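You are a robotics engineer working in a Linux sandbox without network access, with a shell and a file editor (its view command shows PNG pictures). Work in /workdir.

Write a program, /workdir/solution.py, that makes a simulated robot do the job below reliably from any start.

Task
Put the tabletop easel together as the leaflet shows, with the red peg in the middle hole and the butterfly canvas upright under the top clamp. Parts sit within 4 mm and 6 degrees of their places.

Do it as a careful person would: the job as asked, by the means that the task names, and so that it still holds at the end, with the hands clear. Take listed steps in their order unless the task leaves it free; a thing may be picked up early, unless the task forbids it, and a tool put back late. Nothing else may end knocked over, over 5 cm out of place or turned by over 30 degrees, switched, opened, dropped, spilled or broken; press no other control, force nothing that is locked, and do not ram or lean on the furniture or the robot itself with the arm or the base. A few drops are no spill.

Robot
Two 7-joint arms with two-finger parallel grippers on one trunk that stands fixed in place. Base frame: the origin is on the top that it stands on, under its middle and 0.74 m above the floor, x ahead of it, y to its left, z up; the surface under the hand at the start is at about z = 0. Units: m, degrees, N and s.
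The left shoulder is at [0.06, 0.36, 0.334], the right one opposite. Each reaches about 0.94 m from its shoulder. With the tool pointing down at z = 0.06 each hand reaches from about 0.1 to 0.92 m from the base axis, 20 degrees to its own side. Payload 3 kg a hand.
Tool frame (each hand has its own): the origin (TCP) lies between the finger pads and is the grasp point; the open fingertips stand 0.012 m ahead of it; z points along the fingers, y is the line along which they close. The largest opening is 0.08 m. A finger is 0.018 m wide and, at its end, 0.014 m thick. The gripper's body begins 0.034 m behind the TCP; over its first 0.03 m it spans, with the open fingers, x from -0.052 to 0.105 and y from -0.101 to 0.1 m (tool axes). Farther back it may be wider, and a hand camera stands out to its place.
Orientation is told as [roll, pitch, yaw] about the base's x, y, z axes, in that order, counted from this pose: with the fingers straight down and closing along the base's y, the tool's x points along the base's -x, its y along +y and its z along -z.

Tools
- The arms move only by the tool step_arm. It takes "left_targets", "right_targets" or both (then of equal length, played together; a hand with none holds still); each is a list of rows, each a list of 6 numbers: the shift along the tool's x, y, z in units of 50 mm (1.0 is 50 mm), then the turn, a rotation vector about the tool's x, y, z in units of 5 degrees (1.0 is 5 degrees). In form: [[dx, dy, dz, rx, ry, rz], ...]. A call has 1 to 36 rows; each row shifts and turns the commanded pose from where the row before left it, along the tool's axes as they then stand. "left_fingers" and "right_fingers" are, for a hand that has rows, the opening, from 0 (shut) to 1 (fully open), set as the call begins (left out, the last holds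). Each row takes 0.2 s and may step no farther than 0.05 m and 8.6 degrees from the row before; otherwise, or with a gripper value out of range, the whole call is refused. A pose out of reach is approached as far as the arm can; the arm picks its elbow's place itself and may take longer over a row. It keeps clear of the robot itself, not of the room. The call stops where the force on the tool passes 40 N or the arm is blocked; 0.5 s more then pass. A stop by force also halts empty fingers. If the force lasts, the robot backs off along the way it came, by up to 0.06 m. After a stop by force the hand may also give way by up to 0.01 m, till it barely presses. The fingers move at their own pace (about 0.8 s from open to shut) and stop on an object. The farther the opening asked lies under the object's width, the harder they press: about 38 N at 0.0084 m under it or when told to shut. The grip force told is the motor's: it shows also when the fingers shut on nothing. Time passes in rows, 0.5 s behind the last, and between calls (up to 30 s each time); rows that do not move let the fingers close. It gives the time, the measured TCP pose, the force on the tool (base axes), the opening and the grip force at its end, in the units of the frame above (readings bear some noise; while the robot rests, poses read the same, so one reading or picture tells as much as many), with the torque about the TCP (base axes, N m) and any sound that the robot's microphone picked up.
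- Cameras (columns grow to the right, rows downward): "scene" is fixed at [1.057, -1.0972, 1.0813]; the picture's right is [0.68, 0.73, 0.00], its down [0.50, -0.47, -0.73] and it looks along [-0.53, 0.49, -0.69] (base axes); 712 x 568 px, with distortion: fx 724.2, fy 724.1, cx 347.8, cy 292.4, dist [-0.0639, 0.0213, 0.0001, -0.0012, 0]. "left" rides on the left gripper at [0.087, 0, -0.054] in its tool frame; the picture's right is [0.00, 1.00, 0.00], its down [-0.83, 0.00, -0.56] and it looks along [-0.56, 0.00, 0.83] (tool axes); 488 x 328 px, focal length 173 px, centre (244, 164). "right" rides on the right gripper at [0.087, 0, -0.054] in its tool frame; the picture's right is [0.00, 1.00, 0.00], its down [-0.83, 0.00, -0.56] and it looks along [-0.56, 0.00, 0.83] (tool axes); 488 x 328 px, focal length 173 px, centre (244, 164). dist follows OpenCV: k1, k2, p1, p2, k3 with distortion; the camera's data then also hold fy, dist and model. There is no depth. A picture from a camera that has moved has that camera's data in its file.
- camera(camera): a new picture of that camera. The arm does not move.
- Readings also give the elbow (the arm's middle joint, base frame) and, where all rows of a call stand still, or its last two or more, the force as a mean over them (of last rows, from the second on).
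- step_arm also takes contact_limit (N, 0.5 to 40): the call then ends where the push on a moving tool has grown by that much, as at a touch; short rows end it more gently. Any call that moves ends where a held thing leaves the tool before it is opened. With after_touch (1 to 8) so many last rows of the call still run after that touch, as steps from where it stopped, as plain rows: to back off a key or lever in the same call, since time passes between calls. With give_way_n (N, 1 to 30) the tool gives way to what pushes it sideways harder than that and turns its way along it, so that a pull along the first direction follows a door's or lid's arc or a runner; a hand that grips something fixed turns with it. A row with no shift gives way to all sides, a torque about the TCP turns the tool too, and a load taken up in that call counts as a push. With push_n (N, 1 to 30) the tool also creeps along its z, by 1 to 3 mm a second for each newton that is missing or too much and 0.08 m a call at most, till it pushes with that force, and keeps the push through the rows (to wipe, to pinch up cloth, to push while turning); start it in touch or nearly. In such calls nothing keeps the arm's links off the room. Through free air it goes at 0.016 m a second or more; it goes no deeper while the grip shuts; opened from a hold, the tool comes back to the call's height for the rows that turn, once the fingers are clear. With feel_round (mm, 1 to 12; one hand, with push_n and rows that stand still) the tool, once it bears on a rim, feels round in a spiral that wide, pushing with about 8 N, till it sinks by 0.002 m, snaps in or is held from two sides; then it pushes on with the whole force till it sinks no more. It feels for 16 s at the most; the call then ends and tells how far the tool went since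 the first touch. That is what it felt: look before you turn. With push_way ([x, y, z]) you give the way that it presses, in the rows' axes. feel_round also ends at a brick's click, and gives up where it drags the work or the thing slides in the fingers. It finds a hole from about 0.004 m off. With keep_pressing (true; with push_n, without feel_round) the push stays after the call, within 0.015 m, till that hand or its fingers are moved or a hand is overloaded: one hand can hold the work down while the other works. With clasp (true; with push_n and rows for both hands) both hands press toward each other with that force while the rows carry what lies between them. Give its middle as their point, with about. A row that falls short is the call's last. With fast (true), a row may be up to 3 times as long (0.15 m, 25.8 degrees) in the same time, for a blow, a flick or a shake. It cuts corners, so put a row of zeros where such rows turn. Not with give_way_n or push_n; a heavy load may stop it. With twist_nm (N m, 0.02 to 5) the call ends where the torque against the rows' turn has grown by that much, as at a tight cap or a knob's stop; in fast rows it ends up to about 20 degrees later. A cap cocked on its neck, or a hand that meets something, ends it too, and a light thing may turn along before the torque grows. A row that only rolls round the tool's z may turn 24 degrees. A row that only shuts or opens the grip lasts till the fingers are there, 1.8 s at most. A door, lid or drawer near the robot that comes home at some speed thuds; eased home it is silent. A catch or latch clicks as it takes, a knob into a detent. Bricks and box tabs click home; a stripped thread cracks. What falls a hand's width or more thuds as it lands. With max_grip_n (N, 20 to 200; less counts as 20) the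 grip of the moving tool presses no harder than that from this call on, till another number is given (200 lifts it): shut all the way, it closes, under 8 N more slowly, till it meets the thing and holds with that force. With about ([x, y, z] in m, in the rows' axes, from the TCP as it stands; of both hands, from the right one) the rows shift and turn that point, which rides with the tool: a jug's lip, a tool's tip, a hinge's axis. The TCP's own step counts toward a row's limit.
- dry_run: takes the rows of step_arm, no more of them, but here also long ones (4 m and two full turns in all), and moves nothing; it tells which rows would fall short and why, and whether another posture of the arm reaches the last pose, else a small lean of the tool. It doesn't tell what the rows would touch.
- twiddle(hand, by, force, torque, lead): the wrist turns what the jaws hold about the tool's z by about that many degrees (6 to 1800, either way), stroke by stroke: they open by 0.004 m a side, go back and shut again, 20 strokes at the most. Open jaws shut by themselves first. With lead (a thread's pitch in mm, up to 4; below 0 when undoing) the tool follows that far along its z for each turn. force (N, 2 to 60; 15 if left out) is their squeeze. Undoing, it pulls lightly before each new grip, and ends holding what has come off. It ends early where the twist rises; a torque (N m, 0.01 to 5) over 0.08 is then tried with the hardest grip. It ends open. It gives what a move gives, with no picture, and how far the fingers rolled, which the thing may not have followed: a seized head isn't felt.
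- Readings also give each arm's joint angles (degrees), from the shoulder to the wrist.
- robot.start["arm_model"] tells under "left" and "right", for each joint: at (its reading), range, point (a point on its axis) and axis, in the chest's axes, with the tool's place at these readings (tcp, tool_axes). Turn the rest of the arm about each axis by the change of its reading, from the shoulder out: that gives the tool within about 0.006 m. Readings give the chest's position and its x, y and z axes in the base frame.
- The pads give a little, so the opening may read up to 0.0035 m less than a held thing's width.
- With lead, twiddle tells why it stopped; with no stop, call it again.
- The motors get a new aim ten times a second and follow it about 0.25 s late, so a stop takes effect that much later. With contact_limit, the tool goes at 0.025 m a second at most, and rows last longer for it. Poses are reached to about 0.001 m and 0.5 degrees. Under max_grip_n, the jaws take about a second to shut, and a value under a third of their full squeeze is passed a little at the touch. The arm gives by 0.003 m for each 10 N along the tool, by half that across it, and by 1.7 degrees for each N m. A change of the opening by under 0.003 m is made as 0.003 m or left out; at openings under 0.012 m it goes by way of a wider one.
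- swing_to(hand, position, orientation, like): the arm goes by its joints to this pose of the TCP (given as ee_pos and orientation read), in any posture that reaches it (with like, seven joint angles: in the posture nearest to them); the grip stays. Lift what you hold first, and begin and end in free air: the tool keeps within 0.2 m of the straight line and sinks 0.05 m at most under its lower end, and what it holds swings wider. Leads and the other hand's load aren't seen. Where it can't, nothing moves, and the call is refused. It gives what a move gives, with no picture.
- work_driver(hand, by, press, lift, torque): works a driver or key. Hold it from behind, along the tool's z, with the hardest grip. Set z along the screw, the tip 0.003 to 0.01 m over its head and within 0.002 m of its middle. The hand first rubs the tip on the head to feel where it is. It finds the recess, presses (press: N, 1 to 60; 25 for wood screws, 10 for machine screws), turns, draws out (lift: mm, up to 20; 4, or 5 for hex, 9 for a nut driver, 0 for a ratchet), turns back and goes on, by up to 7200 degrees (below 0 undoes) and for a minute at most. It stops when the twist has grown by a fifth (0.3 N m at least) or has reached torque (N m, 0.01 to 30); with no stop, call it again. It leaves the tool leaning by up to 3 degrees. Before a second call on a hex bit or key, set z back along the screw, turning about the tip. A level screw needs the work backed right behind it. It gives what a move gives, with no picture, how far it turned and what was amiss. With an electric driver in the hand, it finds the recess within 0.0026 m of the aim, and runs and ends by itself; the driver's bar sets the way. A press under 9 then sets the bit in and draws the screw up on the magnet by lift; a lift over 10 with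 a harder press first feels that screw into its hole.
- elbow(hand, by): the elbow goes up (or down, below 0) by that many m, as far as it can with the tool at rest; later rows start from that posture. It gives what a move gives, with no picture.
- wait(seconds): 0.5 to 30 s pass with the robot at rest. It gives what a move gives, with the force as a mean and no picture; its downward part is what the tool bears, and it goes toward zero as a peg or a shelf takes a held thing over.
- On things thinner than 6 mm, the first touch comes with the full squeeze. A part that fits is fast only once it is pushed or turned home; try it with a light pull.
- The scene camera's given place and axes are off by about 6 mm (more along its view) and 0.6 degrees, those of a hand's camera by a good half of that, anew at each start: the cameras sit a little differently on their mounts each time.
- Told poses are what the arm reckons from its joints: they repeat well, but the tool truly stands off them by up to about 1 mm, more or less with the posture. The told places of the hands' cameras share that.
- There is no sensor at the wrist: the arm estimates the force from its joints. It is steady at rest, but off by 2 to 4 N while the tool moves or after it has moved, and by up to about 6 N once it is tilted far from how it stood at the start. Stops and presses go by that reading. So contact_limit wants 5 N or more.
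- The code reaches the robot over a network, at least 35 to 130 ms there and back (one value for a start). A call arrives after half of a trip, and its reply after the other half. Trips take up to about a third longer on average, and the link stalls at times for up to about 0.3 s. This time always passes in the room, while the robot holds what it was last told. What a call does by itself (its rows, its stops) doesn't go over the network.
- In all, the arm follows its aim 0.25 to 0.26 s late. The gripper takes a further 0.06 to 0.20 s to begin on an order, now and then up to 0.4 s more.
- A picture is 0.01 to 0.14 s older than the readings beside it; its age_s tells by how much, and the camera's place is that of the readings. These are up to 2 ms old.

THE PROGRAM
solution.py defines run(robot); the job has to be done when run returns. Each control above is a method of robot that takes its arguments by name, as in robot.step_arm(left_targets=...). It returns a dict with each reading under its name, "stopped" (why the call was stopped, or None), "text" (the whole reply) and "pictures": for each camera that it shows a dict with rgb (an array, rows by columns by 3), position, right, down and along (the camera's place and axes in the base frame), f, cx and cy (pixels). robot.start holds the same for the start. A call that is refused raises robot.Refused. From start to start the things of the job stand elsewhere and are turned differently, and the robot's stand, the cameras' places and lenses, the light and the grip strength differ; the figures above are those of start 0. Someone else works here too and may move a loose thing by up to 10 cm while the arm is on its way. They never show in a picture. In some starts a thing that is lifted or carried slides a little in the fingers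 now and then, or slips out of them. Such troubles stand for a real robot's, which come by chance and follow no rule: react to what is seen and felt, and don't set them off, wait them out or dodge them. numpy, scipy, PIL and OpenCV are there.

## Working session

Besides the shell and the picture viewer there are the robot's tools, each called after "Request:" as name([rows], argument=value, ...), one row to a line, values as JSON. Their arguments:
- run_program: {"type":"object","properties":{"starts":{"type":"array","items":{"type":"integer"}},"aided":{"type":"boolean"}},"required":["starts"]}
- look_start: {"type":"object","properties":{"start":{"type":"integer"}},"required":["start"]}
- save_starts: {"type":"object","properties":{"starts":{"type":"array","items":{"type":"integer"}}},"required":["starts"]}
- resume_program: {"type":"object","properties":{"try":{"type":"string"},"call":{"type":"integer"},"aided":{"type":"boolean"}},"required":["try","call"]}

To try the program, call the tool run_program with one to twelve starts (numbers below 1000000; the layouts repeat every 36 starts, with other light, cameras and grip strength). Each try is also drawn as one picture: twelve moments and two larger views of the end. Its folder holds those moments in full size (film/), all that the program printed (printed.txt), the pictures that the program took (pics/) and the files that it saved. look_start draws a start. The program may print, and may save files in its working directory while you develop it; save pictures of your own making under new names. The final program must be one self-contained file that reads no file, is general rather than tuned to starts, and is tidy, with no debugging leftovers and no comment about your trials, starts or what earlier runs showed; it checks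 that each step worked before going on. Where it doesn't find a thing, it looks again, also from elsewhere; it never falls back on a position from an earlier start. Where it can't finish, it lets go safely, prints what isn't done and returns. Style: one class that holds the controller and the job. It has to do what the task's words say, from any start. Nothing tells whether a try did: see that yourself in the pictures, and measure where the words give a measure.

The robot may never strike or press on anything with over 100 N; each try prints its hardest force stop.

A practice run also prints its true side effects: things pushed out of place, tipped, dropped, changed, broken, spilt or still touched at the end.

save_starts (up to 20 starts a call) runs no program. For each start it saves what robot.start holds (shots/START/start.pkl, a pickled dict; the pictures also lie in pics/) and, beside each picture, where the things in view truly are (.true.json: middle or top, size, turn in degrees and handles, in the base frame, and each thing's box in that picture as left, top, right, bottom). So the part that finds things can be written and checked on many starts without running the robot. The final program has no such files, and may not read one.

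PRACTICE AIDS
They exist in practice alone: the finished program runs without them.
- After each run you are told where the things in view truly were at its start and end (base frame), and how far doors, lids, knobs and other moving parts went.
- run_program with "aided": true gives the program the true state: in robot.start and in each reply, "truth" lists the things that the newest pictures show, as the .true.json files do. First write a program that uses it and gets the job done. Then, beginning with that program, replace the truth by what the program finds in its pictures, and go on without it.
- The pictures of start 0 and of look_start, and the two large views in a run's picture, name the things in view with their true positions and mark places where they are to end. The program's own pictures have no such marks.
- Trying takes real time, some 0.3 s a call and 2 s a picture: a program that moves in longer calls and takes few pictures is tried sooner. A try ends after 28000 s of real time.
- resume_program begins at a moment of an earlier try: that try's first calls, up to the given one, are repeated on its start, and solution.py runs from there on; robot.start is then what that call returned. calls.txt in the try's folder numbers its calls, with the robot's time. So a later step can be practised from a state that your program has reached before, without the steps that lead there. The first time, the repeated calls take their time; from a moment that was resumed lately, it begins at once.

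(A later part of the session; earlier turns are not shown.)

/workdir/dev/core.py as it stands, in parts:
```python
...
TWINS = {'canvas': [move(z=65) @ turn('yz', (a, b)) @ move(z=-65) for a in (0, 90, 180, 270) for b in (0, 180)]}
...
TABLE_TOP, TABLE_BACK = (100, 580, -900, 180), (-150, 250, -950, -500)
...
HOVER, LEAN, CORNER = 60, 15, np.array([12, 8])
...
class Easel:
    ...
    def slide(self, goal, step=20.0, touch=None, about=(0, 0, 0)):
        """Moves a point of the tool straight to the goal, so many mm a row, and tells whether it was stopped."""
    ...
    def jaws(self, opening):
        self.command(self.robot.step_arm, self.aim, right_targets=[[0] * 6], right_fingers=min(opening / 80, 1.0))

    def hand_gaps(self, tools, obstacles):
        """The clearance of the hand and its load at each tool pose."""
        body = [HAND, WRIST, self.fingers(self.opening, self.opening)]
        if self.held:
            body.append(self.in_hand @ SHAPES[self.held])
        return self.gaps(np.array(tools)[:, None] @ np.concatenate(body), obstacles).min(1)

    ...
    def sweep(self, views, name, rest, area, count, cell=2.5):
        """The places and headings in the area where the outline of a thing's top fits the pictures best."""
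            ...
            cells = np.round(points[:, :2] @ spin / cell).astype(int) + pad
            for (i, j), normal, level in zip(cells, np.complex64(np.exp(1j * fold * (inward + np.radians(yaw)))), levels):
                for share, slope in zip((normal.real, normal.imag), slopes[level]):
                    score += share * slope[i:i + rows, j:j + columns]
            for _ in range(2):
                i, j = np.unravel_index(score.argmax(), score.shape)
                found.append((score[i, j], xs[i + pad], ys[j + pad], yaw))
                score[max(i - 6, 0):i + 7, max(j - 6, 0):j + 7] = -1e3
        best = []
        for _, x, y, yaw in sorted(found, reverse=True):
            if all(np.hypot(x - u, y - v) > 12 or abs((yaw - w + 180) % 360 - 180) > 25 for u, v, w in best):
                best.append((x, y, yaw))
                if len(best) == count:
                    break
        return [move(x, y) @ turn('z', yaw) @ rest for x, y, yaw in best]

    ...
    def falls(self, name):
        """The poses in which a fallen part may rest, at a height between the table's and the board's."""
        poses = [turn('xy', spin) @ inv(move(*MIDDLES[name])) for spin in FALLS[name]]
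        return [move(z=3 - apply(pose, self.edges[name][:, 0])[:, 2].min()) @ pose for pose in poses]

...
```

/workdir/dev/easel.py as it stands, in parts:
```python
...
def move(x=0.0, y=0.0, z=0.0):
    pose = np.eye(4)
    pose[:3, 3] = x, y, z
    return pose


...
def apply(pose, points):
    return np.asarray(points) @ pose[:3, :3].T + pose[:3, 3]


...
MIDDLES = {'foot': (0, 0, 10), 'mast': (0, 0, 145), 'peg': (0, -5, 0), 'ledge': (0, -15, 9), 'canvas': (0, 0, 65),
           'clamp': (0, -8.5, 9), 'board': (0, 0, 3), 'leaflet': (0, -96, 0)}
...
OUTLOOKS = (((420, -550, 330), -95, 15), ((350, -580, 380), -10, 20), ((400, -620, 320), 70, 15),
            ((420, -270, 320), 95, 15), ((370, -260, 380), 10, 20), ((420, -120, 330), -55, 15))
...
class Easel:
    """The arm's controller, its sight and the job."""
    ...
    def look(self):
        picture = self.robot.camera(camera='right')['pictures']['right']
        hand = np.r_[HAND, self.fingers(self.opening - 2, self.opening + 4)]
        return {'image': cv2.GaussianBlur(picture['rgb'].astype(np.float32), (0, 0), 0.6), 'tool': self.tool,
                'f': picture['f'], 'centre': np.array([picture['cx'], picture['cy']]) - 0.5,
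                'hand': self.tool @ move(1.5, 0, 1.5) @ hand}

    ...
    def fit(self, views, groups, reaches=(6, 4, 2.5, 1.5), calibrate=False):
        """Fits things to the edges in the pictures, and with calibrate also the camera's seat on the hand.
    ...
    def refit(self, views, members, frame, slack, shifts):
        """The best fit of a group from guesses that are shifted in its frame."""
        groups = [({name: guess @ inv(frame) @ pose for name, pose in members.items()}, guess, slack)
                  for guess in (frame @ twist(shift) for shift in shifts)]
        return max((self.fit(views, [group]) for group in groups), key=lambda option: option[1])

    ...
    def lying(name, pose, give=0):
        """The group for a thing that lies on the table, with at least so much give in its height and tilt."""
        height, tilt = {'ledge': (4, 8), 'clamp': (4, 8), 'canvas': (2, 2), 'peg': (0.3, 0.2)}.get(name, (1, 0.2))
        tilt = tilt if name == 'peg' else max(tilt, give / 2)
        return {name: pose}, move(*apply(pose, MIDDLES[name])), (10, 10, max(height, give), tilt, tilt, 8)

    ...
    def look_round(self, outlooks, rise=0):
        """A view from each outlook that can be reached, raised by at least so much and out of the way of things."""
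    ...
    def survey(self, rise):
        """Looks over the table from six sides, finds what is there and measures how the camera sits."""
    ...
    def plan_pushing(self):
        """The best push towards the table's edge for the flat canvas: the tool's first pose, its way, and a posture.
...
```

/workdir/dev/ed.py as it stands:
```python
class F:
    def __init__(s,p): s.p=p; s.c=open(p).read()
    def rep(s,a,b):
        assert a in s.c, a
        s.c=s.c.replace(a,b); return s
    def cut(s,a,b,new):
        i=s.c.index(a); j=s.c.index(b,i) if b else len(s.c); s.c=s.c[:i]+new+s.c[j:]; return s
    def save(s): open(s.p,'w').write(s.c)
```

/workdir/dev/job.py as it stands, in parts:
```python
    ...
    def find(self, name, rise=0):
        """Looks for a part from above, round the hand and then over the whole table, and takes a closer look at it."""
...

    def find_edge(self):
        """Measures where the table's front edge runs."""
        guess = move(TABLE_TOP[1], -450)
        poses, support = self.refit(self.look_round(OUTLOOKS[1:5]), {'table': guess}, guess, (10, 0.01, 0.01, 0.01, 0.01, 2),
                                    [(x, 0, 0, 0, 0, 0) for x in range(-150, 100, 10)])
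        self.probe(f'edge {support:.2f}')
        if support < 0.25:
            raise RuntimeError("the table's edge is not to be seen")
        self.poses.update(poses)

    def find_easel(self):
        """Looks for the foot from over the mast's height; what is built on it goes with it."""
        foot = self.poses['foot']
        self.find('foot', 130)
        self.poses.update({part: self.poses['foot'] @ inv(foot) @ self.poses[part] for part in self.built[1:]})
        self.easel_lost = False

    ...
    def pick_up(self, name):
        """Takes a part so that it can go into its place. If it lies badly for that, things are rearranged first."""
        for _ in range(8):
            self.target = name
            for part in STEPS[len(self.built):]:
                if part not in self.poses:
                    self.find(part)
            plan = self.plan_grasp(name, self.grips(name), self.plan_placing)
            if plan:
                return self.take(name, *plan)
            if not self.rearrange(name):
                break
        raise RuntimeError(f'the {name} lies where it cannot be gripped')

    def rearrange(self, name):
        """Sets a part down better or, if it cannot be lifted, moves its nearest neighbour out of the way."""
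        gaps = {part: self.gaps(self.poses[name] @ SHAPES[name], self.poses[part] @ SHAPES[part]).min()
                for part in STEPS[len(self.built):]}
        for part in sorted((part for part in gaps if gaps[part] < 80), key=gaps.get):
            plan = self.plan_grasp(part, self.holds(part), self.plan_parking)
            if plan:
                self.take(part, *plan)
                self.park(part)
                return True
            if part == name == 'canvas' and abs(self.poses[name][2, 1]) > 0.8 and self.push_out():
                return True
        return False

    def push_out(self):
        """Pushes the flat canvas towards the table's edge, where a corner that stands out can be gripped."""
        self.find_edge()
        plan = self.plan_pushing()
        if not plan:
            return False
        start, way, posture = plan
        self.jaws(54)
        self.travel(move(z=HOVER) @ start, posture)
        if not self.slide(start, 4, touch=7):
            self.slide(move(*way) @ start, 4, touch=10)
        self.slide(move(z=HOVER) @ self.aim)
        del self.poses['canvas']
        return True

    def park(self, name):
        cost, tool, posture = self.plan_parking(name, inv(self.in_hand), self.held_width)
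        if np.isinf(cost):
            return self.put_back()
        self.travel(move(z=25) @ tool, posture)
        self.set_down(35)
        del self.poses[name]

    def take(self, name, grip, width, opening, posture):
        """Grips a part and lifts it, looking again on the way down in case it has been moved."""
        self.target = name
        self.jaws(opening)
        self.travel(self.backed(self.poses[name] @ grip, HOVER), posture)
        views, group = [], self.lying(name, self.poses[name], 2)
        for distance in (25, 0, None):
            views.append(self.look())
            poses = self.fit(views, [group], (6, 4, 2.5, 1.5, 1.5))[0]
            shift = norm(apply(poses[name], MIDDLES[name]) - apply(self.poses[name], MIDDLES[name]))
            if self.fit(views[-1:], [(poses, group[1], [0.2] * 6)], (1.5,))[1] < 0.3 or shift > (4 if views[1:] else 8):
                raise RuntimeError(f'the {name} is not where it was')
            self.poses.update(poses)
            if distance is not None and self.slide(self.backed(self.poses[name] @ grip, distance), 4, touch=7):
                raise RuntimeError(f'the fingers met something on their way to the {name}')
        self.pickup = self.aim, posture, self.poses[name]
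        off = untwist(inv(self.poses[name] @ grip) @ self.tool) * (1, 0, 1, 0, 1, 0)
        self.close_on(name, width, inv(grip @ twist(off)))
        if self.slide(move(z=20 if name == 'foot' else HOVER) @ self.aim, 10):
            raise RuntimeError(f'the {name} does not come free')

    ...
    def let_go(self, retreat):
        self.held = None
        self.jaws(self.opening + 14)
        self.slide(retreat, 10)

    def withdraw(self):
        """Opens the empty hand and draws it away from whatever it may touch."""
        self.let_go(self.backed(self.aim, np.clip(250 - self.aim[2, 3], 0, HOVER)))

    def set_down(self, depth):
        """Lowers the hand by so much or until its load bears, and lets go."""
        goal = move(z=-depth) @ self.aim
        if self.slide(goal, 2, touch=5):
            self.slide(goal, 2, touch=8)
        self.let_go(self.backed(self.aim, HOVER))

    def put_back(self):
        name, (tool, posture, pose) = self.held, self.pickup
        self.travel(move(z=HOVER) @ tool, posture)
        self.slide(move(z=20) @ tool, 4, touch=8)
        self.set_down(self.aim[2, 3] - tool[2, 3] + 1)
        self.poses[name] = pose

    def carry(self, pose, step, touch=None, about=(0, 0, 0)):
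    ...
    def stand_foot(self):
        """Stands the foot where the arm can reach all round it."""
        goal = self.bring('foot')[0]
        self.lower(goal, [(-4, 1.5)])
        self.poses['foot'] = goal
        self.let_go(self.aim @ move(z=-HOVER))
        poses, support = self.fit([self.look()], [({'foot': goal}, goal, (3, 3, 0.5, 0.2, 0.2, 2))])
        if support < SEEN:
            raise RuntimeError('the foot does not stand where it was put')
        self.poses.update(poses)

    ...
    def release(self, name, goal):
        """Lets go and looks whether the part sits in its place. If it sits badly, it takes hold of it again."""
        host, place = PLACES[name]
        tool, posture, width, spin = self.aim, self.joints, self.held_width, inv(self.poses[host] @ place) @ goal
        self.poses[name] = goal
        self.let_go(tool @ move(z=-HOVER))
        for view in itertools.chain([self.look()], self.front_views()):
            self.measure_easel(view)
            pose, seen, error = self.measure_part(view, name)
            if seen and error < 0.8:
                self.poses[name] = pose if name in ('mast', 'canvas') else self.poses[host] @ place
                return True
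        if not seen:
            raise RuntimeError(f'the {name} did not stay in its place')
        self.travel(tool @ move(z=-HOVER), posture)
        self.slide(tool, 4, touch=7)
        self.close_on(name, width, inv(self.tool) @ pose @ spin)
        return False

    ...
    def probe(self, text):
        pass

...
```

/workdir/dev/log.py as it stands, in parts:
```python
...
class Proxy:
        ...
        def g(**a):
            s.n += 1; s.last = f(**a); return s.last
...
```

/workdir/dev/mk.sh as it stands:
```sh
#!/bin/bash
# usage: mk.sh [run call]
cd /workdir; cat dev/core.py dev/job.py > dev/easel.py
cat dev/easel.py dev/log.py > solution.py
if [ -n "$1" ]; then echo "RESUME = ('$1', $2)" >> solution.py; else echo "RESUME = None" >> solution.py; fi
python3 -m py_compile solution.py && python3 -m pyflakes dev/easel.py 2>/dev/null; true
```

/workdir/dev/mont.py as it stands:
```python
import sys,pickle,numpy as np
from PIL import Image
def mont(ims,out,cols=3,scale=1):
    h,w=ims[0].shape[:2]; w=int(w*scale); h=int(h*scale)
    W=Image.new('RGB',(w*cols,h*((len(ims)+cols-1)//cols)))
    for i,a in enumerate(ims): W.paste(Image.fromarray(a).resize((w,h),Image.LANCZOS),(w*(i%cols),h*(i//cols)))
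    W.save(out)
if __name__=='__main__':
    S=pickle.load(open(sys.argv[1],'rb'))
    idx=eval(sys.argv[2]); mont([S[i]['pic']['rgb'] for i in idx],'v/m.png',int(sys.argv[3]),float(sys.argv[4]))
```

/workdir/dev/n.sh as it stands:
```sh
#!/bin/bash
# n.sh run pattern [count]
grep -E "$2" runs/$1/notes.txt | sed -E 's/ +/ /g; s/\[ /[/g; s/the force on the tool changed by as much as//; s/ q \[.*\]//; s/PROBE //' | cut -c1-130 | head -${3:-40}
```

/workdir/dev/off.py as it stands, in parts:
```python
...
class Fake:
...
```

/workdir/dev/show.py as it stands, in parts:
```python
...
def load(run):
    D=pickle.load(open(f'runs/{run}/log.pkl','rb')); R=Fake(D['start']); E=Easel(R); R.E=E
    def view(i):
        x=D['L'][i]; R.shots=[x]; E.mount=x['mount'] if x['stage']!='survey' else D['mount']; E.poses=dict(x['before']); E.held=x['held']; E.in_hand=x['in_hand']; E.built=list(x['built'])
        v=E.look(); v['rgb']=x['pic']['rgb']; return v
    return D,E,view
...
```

Request:
resume_program(try="024_start56", call=133, aided=true)

```text
start 56: the program ran to its end; ended at 917 s after 427 calls; force stops 1, the hardest at 45 N; side effects: none; picture: runs/028_start56/film.png
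truly, at the start (base frame, m): easel foot middle [0.369, -0.573, 0.035], turned 133.0 degrees; easel mast middle [0.318, -0.25, 0.021], turned -177.0 degrees; ledge peg middle [0.38, -0.126, 0.015], turned 93.0 degrees; canvas ledge middle [0.401, -0.326, 0.019], turned 93.0 degrees; butterfly canvas middle [0.25, -0.194, 0.071], turned 93.0 degrees; top clamp middle [0.391, -0.194, 0.02], turned 93.0 degrees; easel parts board middle [0.333, -0.249, 0.01], turned 93.0 degrees
truly, at the end (base frame, m): easel foot middle [0.373, -0.69, 0.035], turned -170.0 degrees; easel mast middle [0.382, -0.741, 0.169], turned -170.0 degrees; ledge peg middle [0.379, -0.721, 0.114], turned -154.0 degrees; canvas ledge middle [0.379, -0.725, 0.135], turned -170.0 degrees; butterfly canvas middle [0.434, -0.509, 0.009], turned 75.0 degrees; top clamp middle [0.391, -0.194, 0.02], turned 93.0 degrees; easel parts board middle [0.333, -0.249, 0.01], turned 93.0 degrees
truly, parts that move: teal mailer left front ear turns from 90 (shut) to 0 (open) degrees: -0 at the start, -0 to -0 on the way, -0 at the end
Setback: the hand met something on its way down.
Setback: the hand met something on its way down.
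Setback: the hand met something on its way down.
Setback: the hand met something on its way down.
Setback: the hand met something on its way down.
Setback: the fingers met something on their way to the canvas.
Setback: the hand met something on its way down.
Setback: the hand met something on its way down.
Setback: the hand met something on its way down.
Setback: the hand met something on its way down.
Setback: the hand met something on its way down.
Setback: the hand met something on its way down.
Setback: the right arm was stopped on its way.
Setback: the hand met something on its way down.
Stopped: the canvas would not go into its place. Not in place: canvas, clamp.
built 4 cpu 152
```

```bash
cd /workdir; cat > dev/tt.py <<'E'
# true track of a part over a run
import pickle,sys
D=pickle.load(open(f'runs/{sys.argv[1]}/log.pkl','rb')); last=None; out=[]
for i,x in enumerate(D['L']):
    t=[([round(1000*c) for c in t['centre']],round(t['yaw']),t['tilt']) for t in x['truth'] or [] if sys.argv[2] in t['name']]
    if t and t!=last and not x['held']: out.append(f"v{i} c{x['call']} {x['stage'][:7]} {t[0]}".replace(', ',',')); last=t
print(' | '.join(out))
E
r=$(ls runs | tail -1); python3 dev/tt.py $r butter; dev/n.sh $r "found|grip|TROUBLE|misplacement canvas" 40 | sed 's/search\] found//; s/pick_up canvas] grip plan_//' | cut -c1-60 | tr '\n' ' '
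```

```text
v0 c136 find ca ([454,-514,9],75,90) | v10 c175 find ca ([434,-509,9],75,90)
[140  0.68 [149  0.58 [149 placing 0 [149 parking 1 [179  0.58 [188  0.60 [188 placing [47. 0. 113. -0. -138. -0.] 17 39 [6. 81. -5. 5 [196 take canvas] TROUBLE the hand met something on its way  [209  0.63 [218  0.61 [218 placing 0 [218 parking [-48. 0. 17. 69. 0. 166.] 17 39 [8. 80. -6. 57. [223 take canvas] TROUBLE the hand met something on its way  [235  0.68 [244  0.57 [244 placing [47. 0. 113. -0. -138. -0.] 17 39 [6. 81. -5. 5 [251 take canvas] TROUBLE the hand met something on its way  [264  0.68 [273  0.60 [273 placing [47. 0. 113. -0. -138. -0.] 17 39 [6. 81. -5. 5 [280 take canvas] TROUBLE the hand met something on its way  [293  0.67 [302  0.58 [302 placing [47. 0. 113. -0. -130. -0.] 17 29 [9. 76. -4. 6 [309 take canvas] TROUBLE the hand met something on its way  [322  0.68 [331  0.55 [331 placing [55. 0. 121. -0. -138. -0.] 17 39 [7. 85. -6. 4 [338 take canvas] TROUBLE the fingers met something on their [351  0.68 [360  0.61 [360 placing [47. 0. 113. -0. -130. -0.] 17 29 [9. 76. -4. 6 [366 take canvas] TROUBLE the hand met something on its way  [379  0.68 [388  0.58 [388 placing 0 [388 parking [-48. 0. 17. 80. 0. 161.] 17 39 [11. 74. -6. 68 [393 take canvas] TROUBLE the hand met something on its way  [404  0.67 [413  0.55 
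```

```bash
cd /workdir; python3 - <<'E'
import sys; sys.path.insert(0,'dev')
from show import *
D,E,view=load('028_start56')
for i in (2,6,7,11,12,16): 
    P=D['L'][i]['before'].get('canvas'); print(i,D['L'][i]['stage'],P is not None and (apply(P,MIDDLES['canvas']).round(),P[2,:3].round(2)))
print(D['poses']['table'][:3,3])
E
dev/n.sh 028_start56 "^\[(149|1[5-7][0-9]|19[0-9]) .*(STOP|slide|TROUBLE|grip|edge)" 14; python3 dev/show.py 028_start56 "[2,3,6,7,8,9,12,16]" 4 0.9
```

```text
2 find canvas (array([ 454., -515.,   10.]), array([0., 1., 0.]))
6 push_out (array([ 455., -514.,   10.]), array([-0.,  1., -0.]))
7 push_out (array([ 455., -514.,   10.]), array([-0.,  1., -0.]))
11 find canvas False
12 find canvas (array([ 435., -510.,   10.]), array([-0.,  1.,  0.]))
16 start (array([ 435., -509.,    9.]), array([-0.,  1.,  0.]))
[ 449.1 -450.     0. ]
[149 pick_up canvas] grip plan_placing 0
[149 pick_up canvas] grip plan_parking 1
[159 push_out] edge 0.45
[165 push_out] slide err [0.1 0. -0.1 -0. -0.1 -0. ] F [2.8, -0.1, -1.5] w 53.7 
[166 push_out] slide err [0. 0.2 -0.3 -0. -0. -0. ] F [3.3, 0.9, -2.1] w 53.7 
[167 push_out] slide err [-0.6 0.2 0.4 -0.1 -0.1 -0. ] F [2.3, -0.1, -1.4] w 53.7 
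[196 take canvas] STOP row 3 :  [0.4, 0.6, 4.0] w 38.6 0.1 at [547. -449. 33.] t 307.8
[196 take canvas] slide err [-0.1 0. -0.3 0. -0. -0.1] F [0.4, 0.6, 4.0] w 38.6 STOPPED
[196 take canvas] TROUBLE the hand met something on its way down
[199 start] slide err [-0.4 -1. 18.6 0. -0. -0.1] F [0.5, 0.4, 0.3] w 52.7 
```

View /workdir/v/m.png

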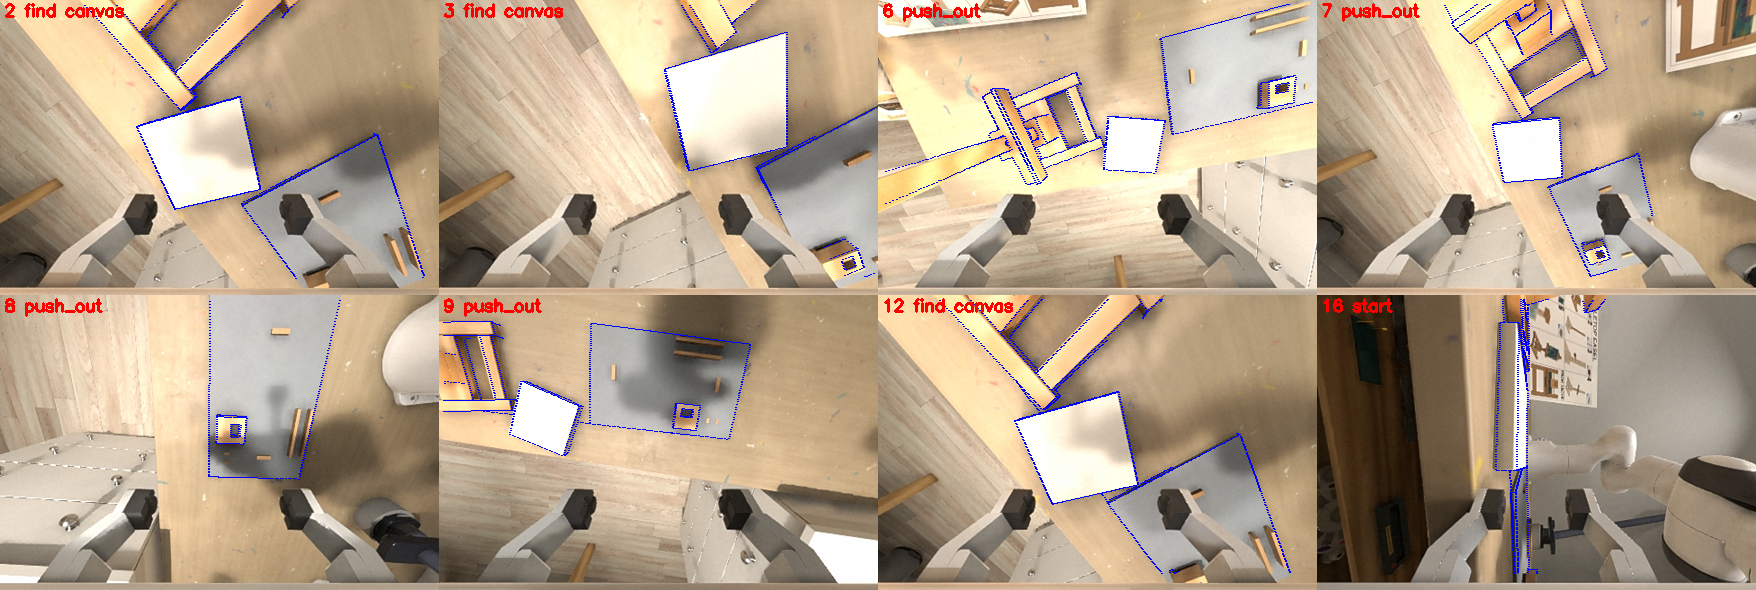

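```bash
cd /workdir; python3 - <<'E'
import sys; sys.path.insert(0,'dev')
from ed import F
j=F('dev/job.py')
j.cut("    def find_edge(","    def find_easel(",'''    def find_edge(self):
        """Measures where the table's front edge runs, somewhere beyond the board."""
        guess = move(apply(self.poses['board'], self.edges['board'][:, 0])[:, 0].max() + 30, -450)
        poses, support = self.refit(self.look_round(OUTLOOKS[1:5]), {'table': guess}, guess, (10, 0.01, 0.01, 0.01, 0.01, 1),
                                    [(x, 0, 0, 0, 0, 0) for x in range(0, 200, 8)])
        self.probe(f'edge {support:.2f}')
        if support < 0.25:
            raise RuntimeError("the table's edge is not to be seen")
        self.poses.update(poses)

    def flat(self, name):
        return name == 'canvas' and abs(self.poses[name][2, 1]) > 0.8

''')
j.rep("""        self.find_edge()
        plan = self.plan_pushing()""","""        plan = self.plan_pushing()""")
j.rep("""                    self.find(part)
""","""                    self.find(part)
            if self.flat(name):
                self.find_edge()
""")
j.rep("if part == name == 'canvas' and abs(self.poses[name][2, 1]) > 0.8 and self.push_out():","if part == name and self.flat(name) and self.push_out():")
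j.save()
E
dev/mk.sh 024_start56 133; cat > dev/t36.py <<'E'
from show import *
import glob
ALL=pickle.load(open('dev/all36.pkl','rb')); out=[]
for p in sorted(glob.glob('runs/007*/survey.pkl')+glob.glob('runs/020*/log.pkl')+glob.glob('runs/026*/log.pkl'))+['runs/028_start56/log.pkl']:
    s=int(p[14:16]); D=pickle.load(open(p,'rb'))
    if not ALL[s]: continue
    shots=(D.get('shots') or D['L']); shots=shots[6:10] if '028' in p else shots[1:5]
    R=Fake(D['start'],shots); E=Easel(R); R.E=E; views=[E.look() for _ in shots]; E.poses=dict(ALL[s]); E.look_round=lambda *a:views
    if 'mount' in D: E.mount=D['mount']
    else: E.fit(views,[E.lying(n,E.poses[n]) for n in ('board','foot','mast')],(6,4,2,1.5),calibrate=True)
    E.poses['table']=move(1200); log=[]; E.probe=log.append; E.find_edge(); out.append(f"{s}:{E.poses['table'][0,3]-ALL[s]['table'][0,3]:.0f},{log[0][6:]}")
print(*out)
E
python3 dev/t36.py
```

```text
36:1,.60 37:0,.37 38:-0,.77 39:-0,.33 40:-0,.43 41:0,.71 42:-1,.43 43:0,.68 44:-0,.60 45:-3,.58 46:-0,.60 47:0,.47 48:-0,.59 50:-0,.62 51:-0,.60 52:0,.44 53:-0,.65 54:-0,.63 55:0,.70 56:0,.47 57:0,.72 58:0,.49 59:-0,.68 60:0,.60 61:-0,.63 62:0,.46 63:0,.56 64:-0,.57 65:0,.51 66:0,.50 67:0,.53 68:-0,.60 69:-0,.49 70:-0,.50 71:-0,.63 56:1,.42
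```

Request:
resume_program(try="024_start56", call=133, aided=true)

```text
start 56: the program ran to its end; ended at 475 s after 167 calls; force stops 0; side effects: none; picture: runs/029_start56/film.png
truly, at the start (base frame, m): easel foot middle [0.369, -0.573, 0.035], turned 133.0 degrees; easel mast middle [0.318, -0.25, 0.021], turned -177.0 degrees; ledge peg middle [0.38, -0.126, 0.015], turned 93.0 degrees; canvas ledge middle [0.401, -0.326, 0.019], turned 93.0 degrees; butterfly canvas middle [0.25, -0.194, 0.071], turned 93.0 degrees; top clamp middle [0.391, -0.194, 0.02], turned 93.0 degrees; easel parts board middle [0.333, -0.249, 0.01], turned 93.0 degrees
truly, at the end (base frame, m): easel foot middle [0.373, -0.69, 0.035], turned -170.0 degrees; easel mast middle [0.382, -0.741, 0.169], turned -170.0 degrees; ledge peg middle [0.379, -0.721, 0.114], turned -155.0 degrees; canvas ledge middle [0.379, -0.725, 0.135], turned -170.0 degrees; butterfly canvas middle [0.379, -0.732, 0.205], turned -170.0 degrees; top clamp middle [0.385, -0.755, 0.272], turned -169.0 degrees; easel parts board middle [0.333, -0.249, 0.01], turned 93.0 degrees
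The easel is put together.
built 6 cpu 43
```

```bash
cd /workdir; r=$(ls runs | tail -1); python3 dev/tt.py $r butter; dev/n.sh $r "found|grip|TROUBLE|misplacement canvas" 30 | sed 's/search\] found//; s/pick_up canvas] grip plan_//' | cut -c1-60 | tr '\n' ' '
```

```text
v0 c136 find ca ([454,-514,9],75,90) | v10 c167 find ca ([510,-516,9],75,90) | v23 c217 find ca ([211,2,65],180,90) | v36 c268 release ([379,-732,206],-170,13) | v41 c292 release ([379,-732,205],-170,13)
[140  0.68 [149  0.59 [159 placing 0 [159 parking 1 [171  0.57 [180  0.55 [190 placing 0 [190 parking [-54. 0. 15. 0. 68. 0.] 17 29 [15. 81. -6. 56.  [222  0.37 [230  0.54 [241  0.64 [241 placing [47. 0. 113. -0. -138. -0.] 17 39 [31. 12. 17.  [268 release canvas] misplacement canvas 0.47 0.85 [268 pick_up clamp] grip plan_placing [0. -20. 17. -109. -10 [300 inspect] misplacement canvas 0.31 0.63 
```

```bash
cd /workdir; python3 - <<'E'
import sys; sys.path.insert(0,'dev')
from ed import F
j=F('dev/job.py')
j.rep("""        self.slide(move(z=HOVER) @ self.aim)
        del self.poses['canvas']
""","""        self.poses['canvas'] = move(*(self.aim - start)[:2, 3]) @ self.poses['canvas']
        self.slide(move(z=HOVER) @ self.aim)
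        self.find('canvas')
""")
j.rep("""        self.set_down(35)
        del self.poses[name]""","""        self.set_down(35)
        self.find(name)""")
j.rep("""        self.held = None
        self.jaws(self.opening + 14)""","""        if self.held:
            self.poses[self.held], self.held = self.tool @ self.in_hand, None
        self.jaws(self.opening + 14)""")
j.rep("""        name, (tool, posture, pose) = self.held, self.pickup""","""        tool, posture = self.pickup""")
j.rep("""        self.set_down(self.aim[2, 3] - tool[2, 3] + 1)
        self.poses[name] = pose
""","""        self.set_down(self.aim[2, 3] - tool[2, 3] + 1)
""")
j.rep("self.pickup = self.aim, posture, self.poses[name]","self.pickup = self.aim, posture")
j.rep("""        self.poses['foot'] = goal
        self.let_go""","""        self.let_go""")
j.rep("""        self.poses[name] = goal
        self.let_go(tool @ move(z=-HOVER))""","""        self.let_go(tool @ move(z=-HOVER))
        self.poses[name] = goal""")
j.save()
c=F('dev/core.py')
c.rep("""        best = []
        for _, x, y, yaw in sorted(found, reverse=True):
            if all(np.hypot(x - u, y - v) > 12 or abs((yaw - w + 180) % 360 - 180) > 25 for u, v, w in best):""",
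"""        best, half = [], 45 if name in TWINS else 180
        for _, x, y, yaw in sorted(found, reverse=True):
            if all(np.hypot(x - u, y - v) > 12 or abs((yaw - w + half) % (2 * half) - half) > 25 for u, v, w in best):""")
c.save()
E
dev/mk.sh; cat > dev/t37.py <<'E'
from show import *
import glob
from multiprocessing import Pool
ALL=pickle.load(open('dev/all36.pkl','rb')); N=sys.argv[1]; K=int(sys.argv[2])
def rank(E,views,T):
    E.poses.pop(N,None); G=E.sweep(views,N,E.falls(N)[K],TABLE_TOP,12); m=apply(T,MIDDLES[N]); ax=2 if N=='mast' else 0
    return next((str(k) for k,g in enumerate(G) if norm((apply(g,MIDDLES[N])-m)[:2])<10 and abs(g[:2,ax]@T[:2,ax])>.95),'-')
def job(p):
    if isinstance(p,tuple):
        D,E,view=load(p[0]); views=[view(i) for i in p[1]]; return p[0][-2:]+'!'+rank(E,views,D['L'][p[2]]['before'][N])
    s=int(p[14:16]); D=pickle.load(open(p,'rb')); shots=D['L'][:6]
    R=Fake(D['start'],shots); E=Easel(R); R.E=E; views=[E.look() for _ in shots]; E.poses=dict(ALL[s]); E.mount=D['mount']
    return ''.join(rank(E,v,ALL[s][N]) for v in (views[3:],views[3:5],views[4:]))
if __name__=='__main__':
    extra=[('029_start56',(23,24),28),('026_start69',(34,35),38),('023_start48',(32,33),40)] if N=='canvas' else []
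    print(*Pool(2).map(job,sorted(glob.glob('runs/026*/log.pkl'))+extra))
E
export OMP_NUM_THREADS=1; python3 dev/t37.py canvas 0; python3 dev/t37.py peg 0;python3 dev/t37.py clamp 0; python3 dev/t37.py ledge 0; python3 dev/t37.py mast 0
```

```text
110 000 000 000 3-- 344 000 020 000 020 000 010 56!3 69!0 48!0
000 000 000 000 000 000 000 000 000 000 000 000
000 000 000 000 000 000 000 000 000 000 000 000
000 000 000 000 000 000 000 000 000 000 000 000
000 000 000 000 000 000 000 000 000 000 000 000
```

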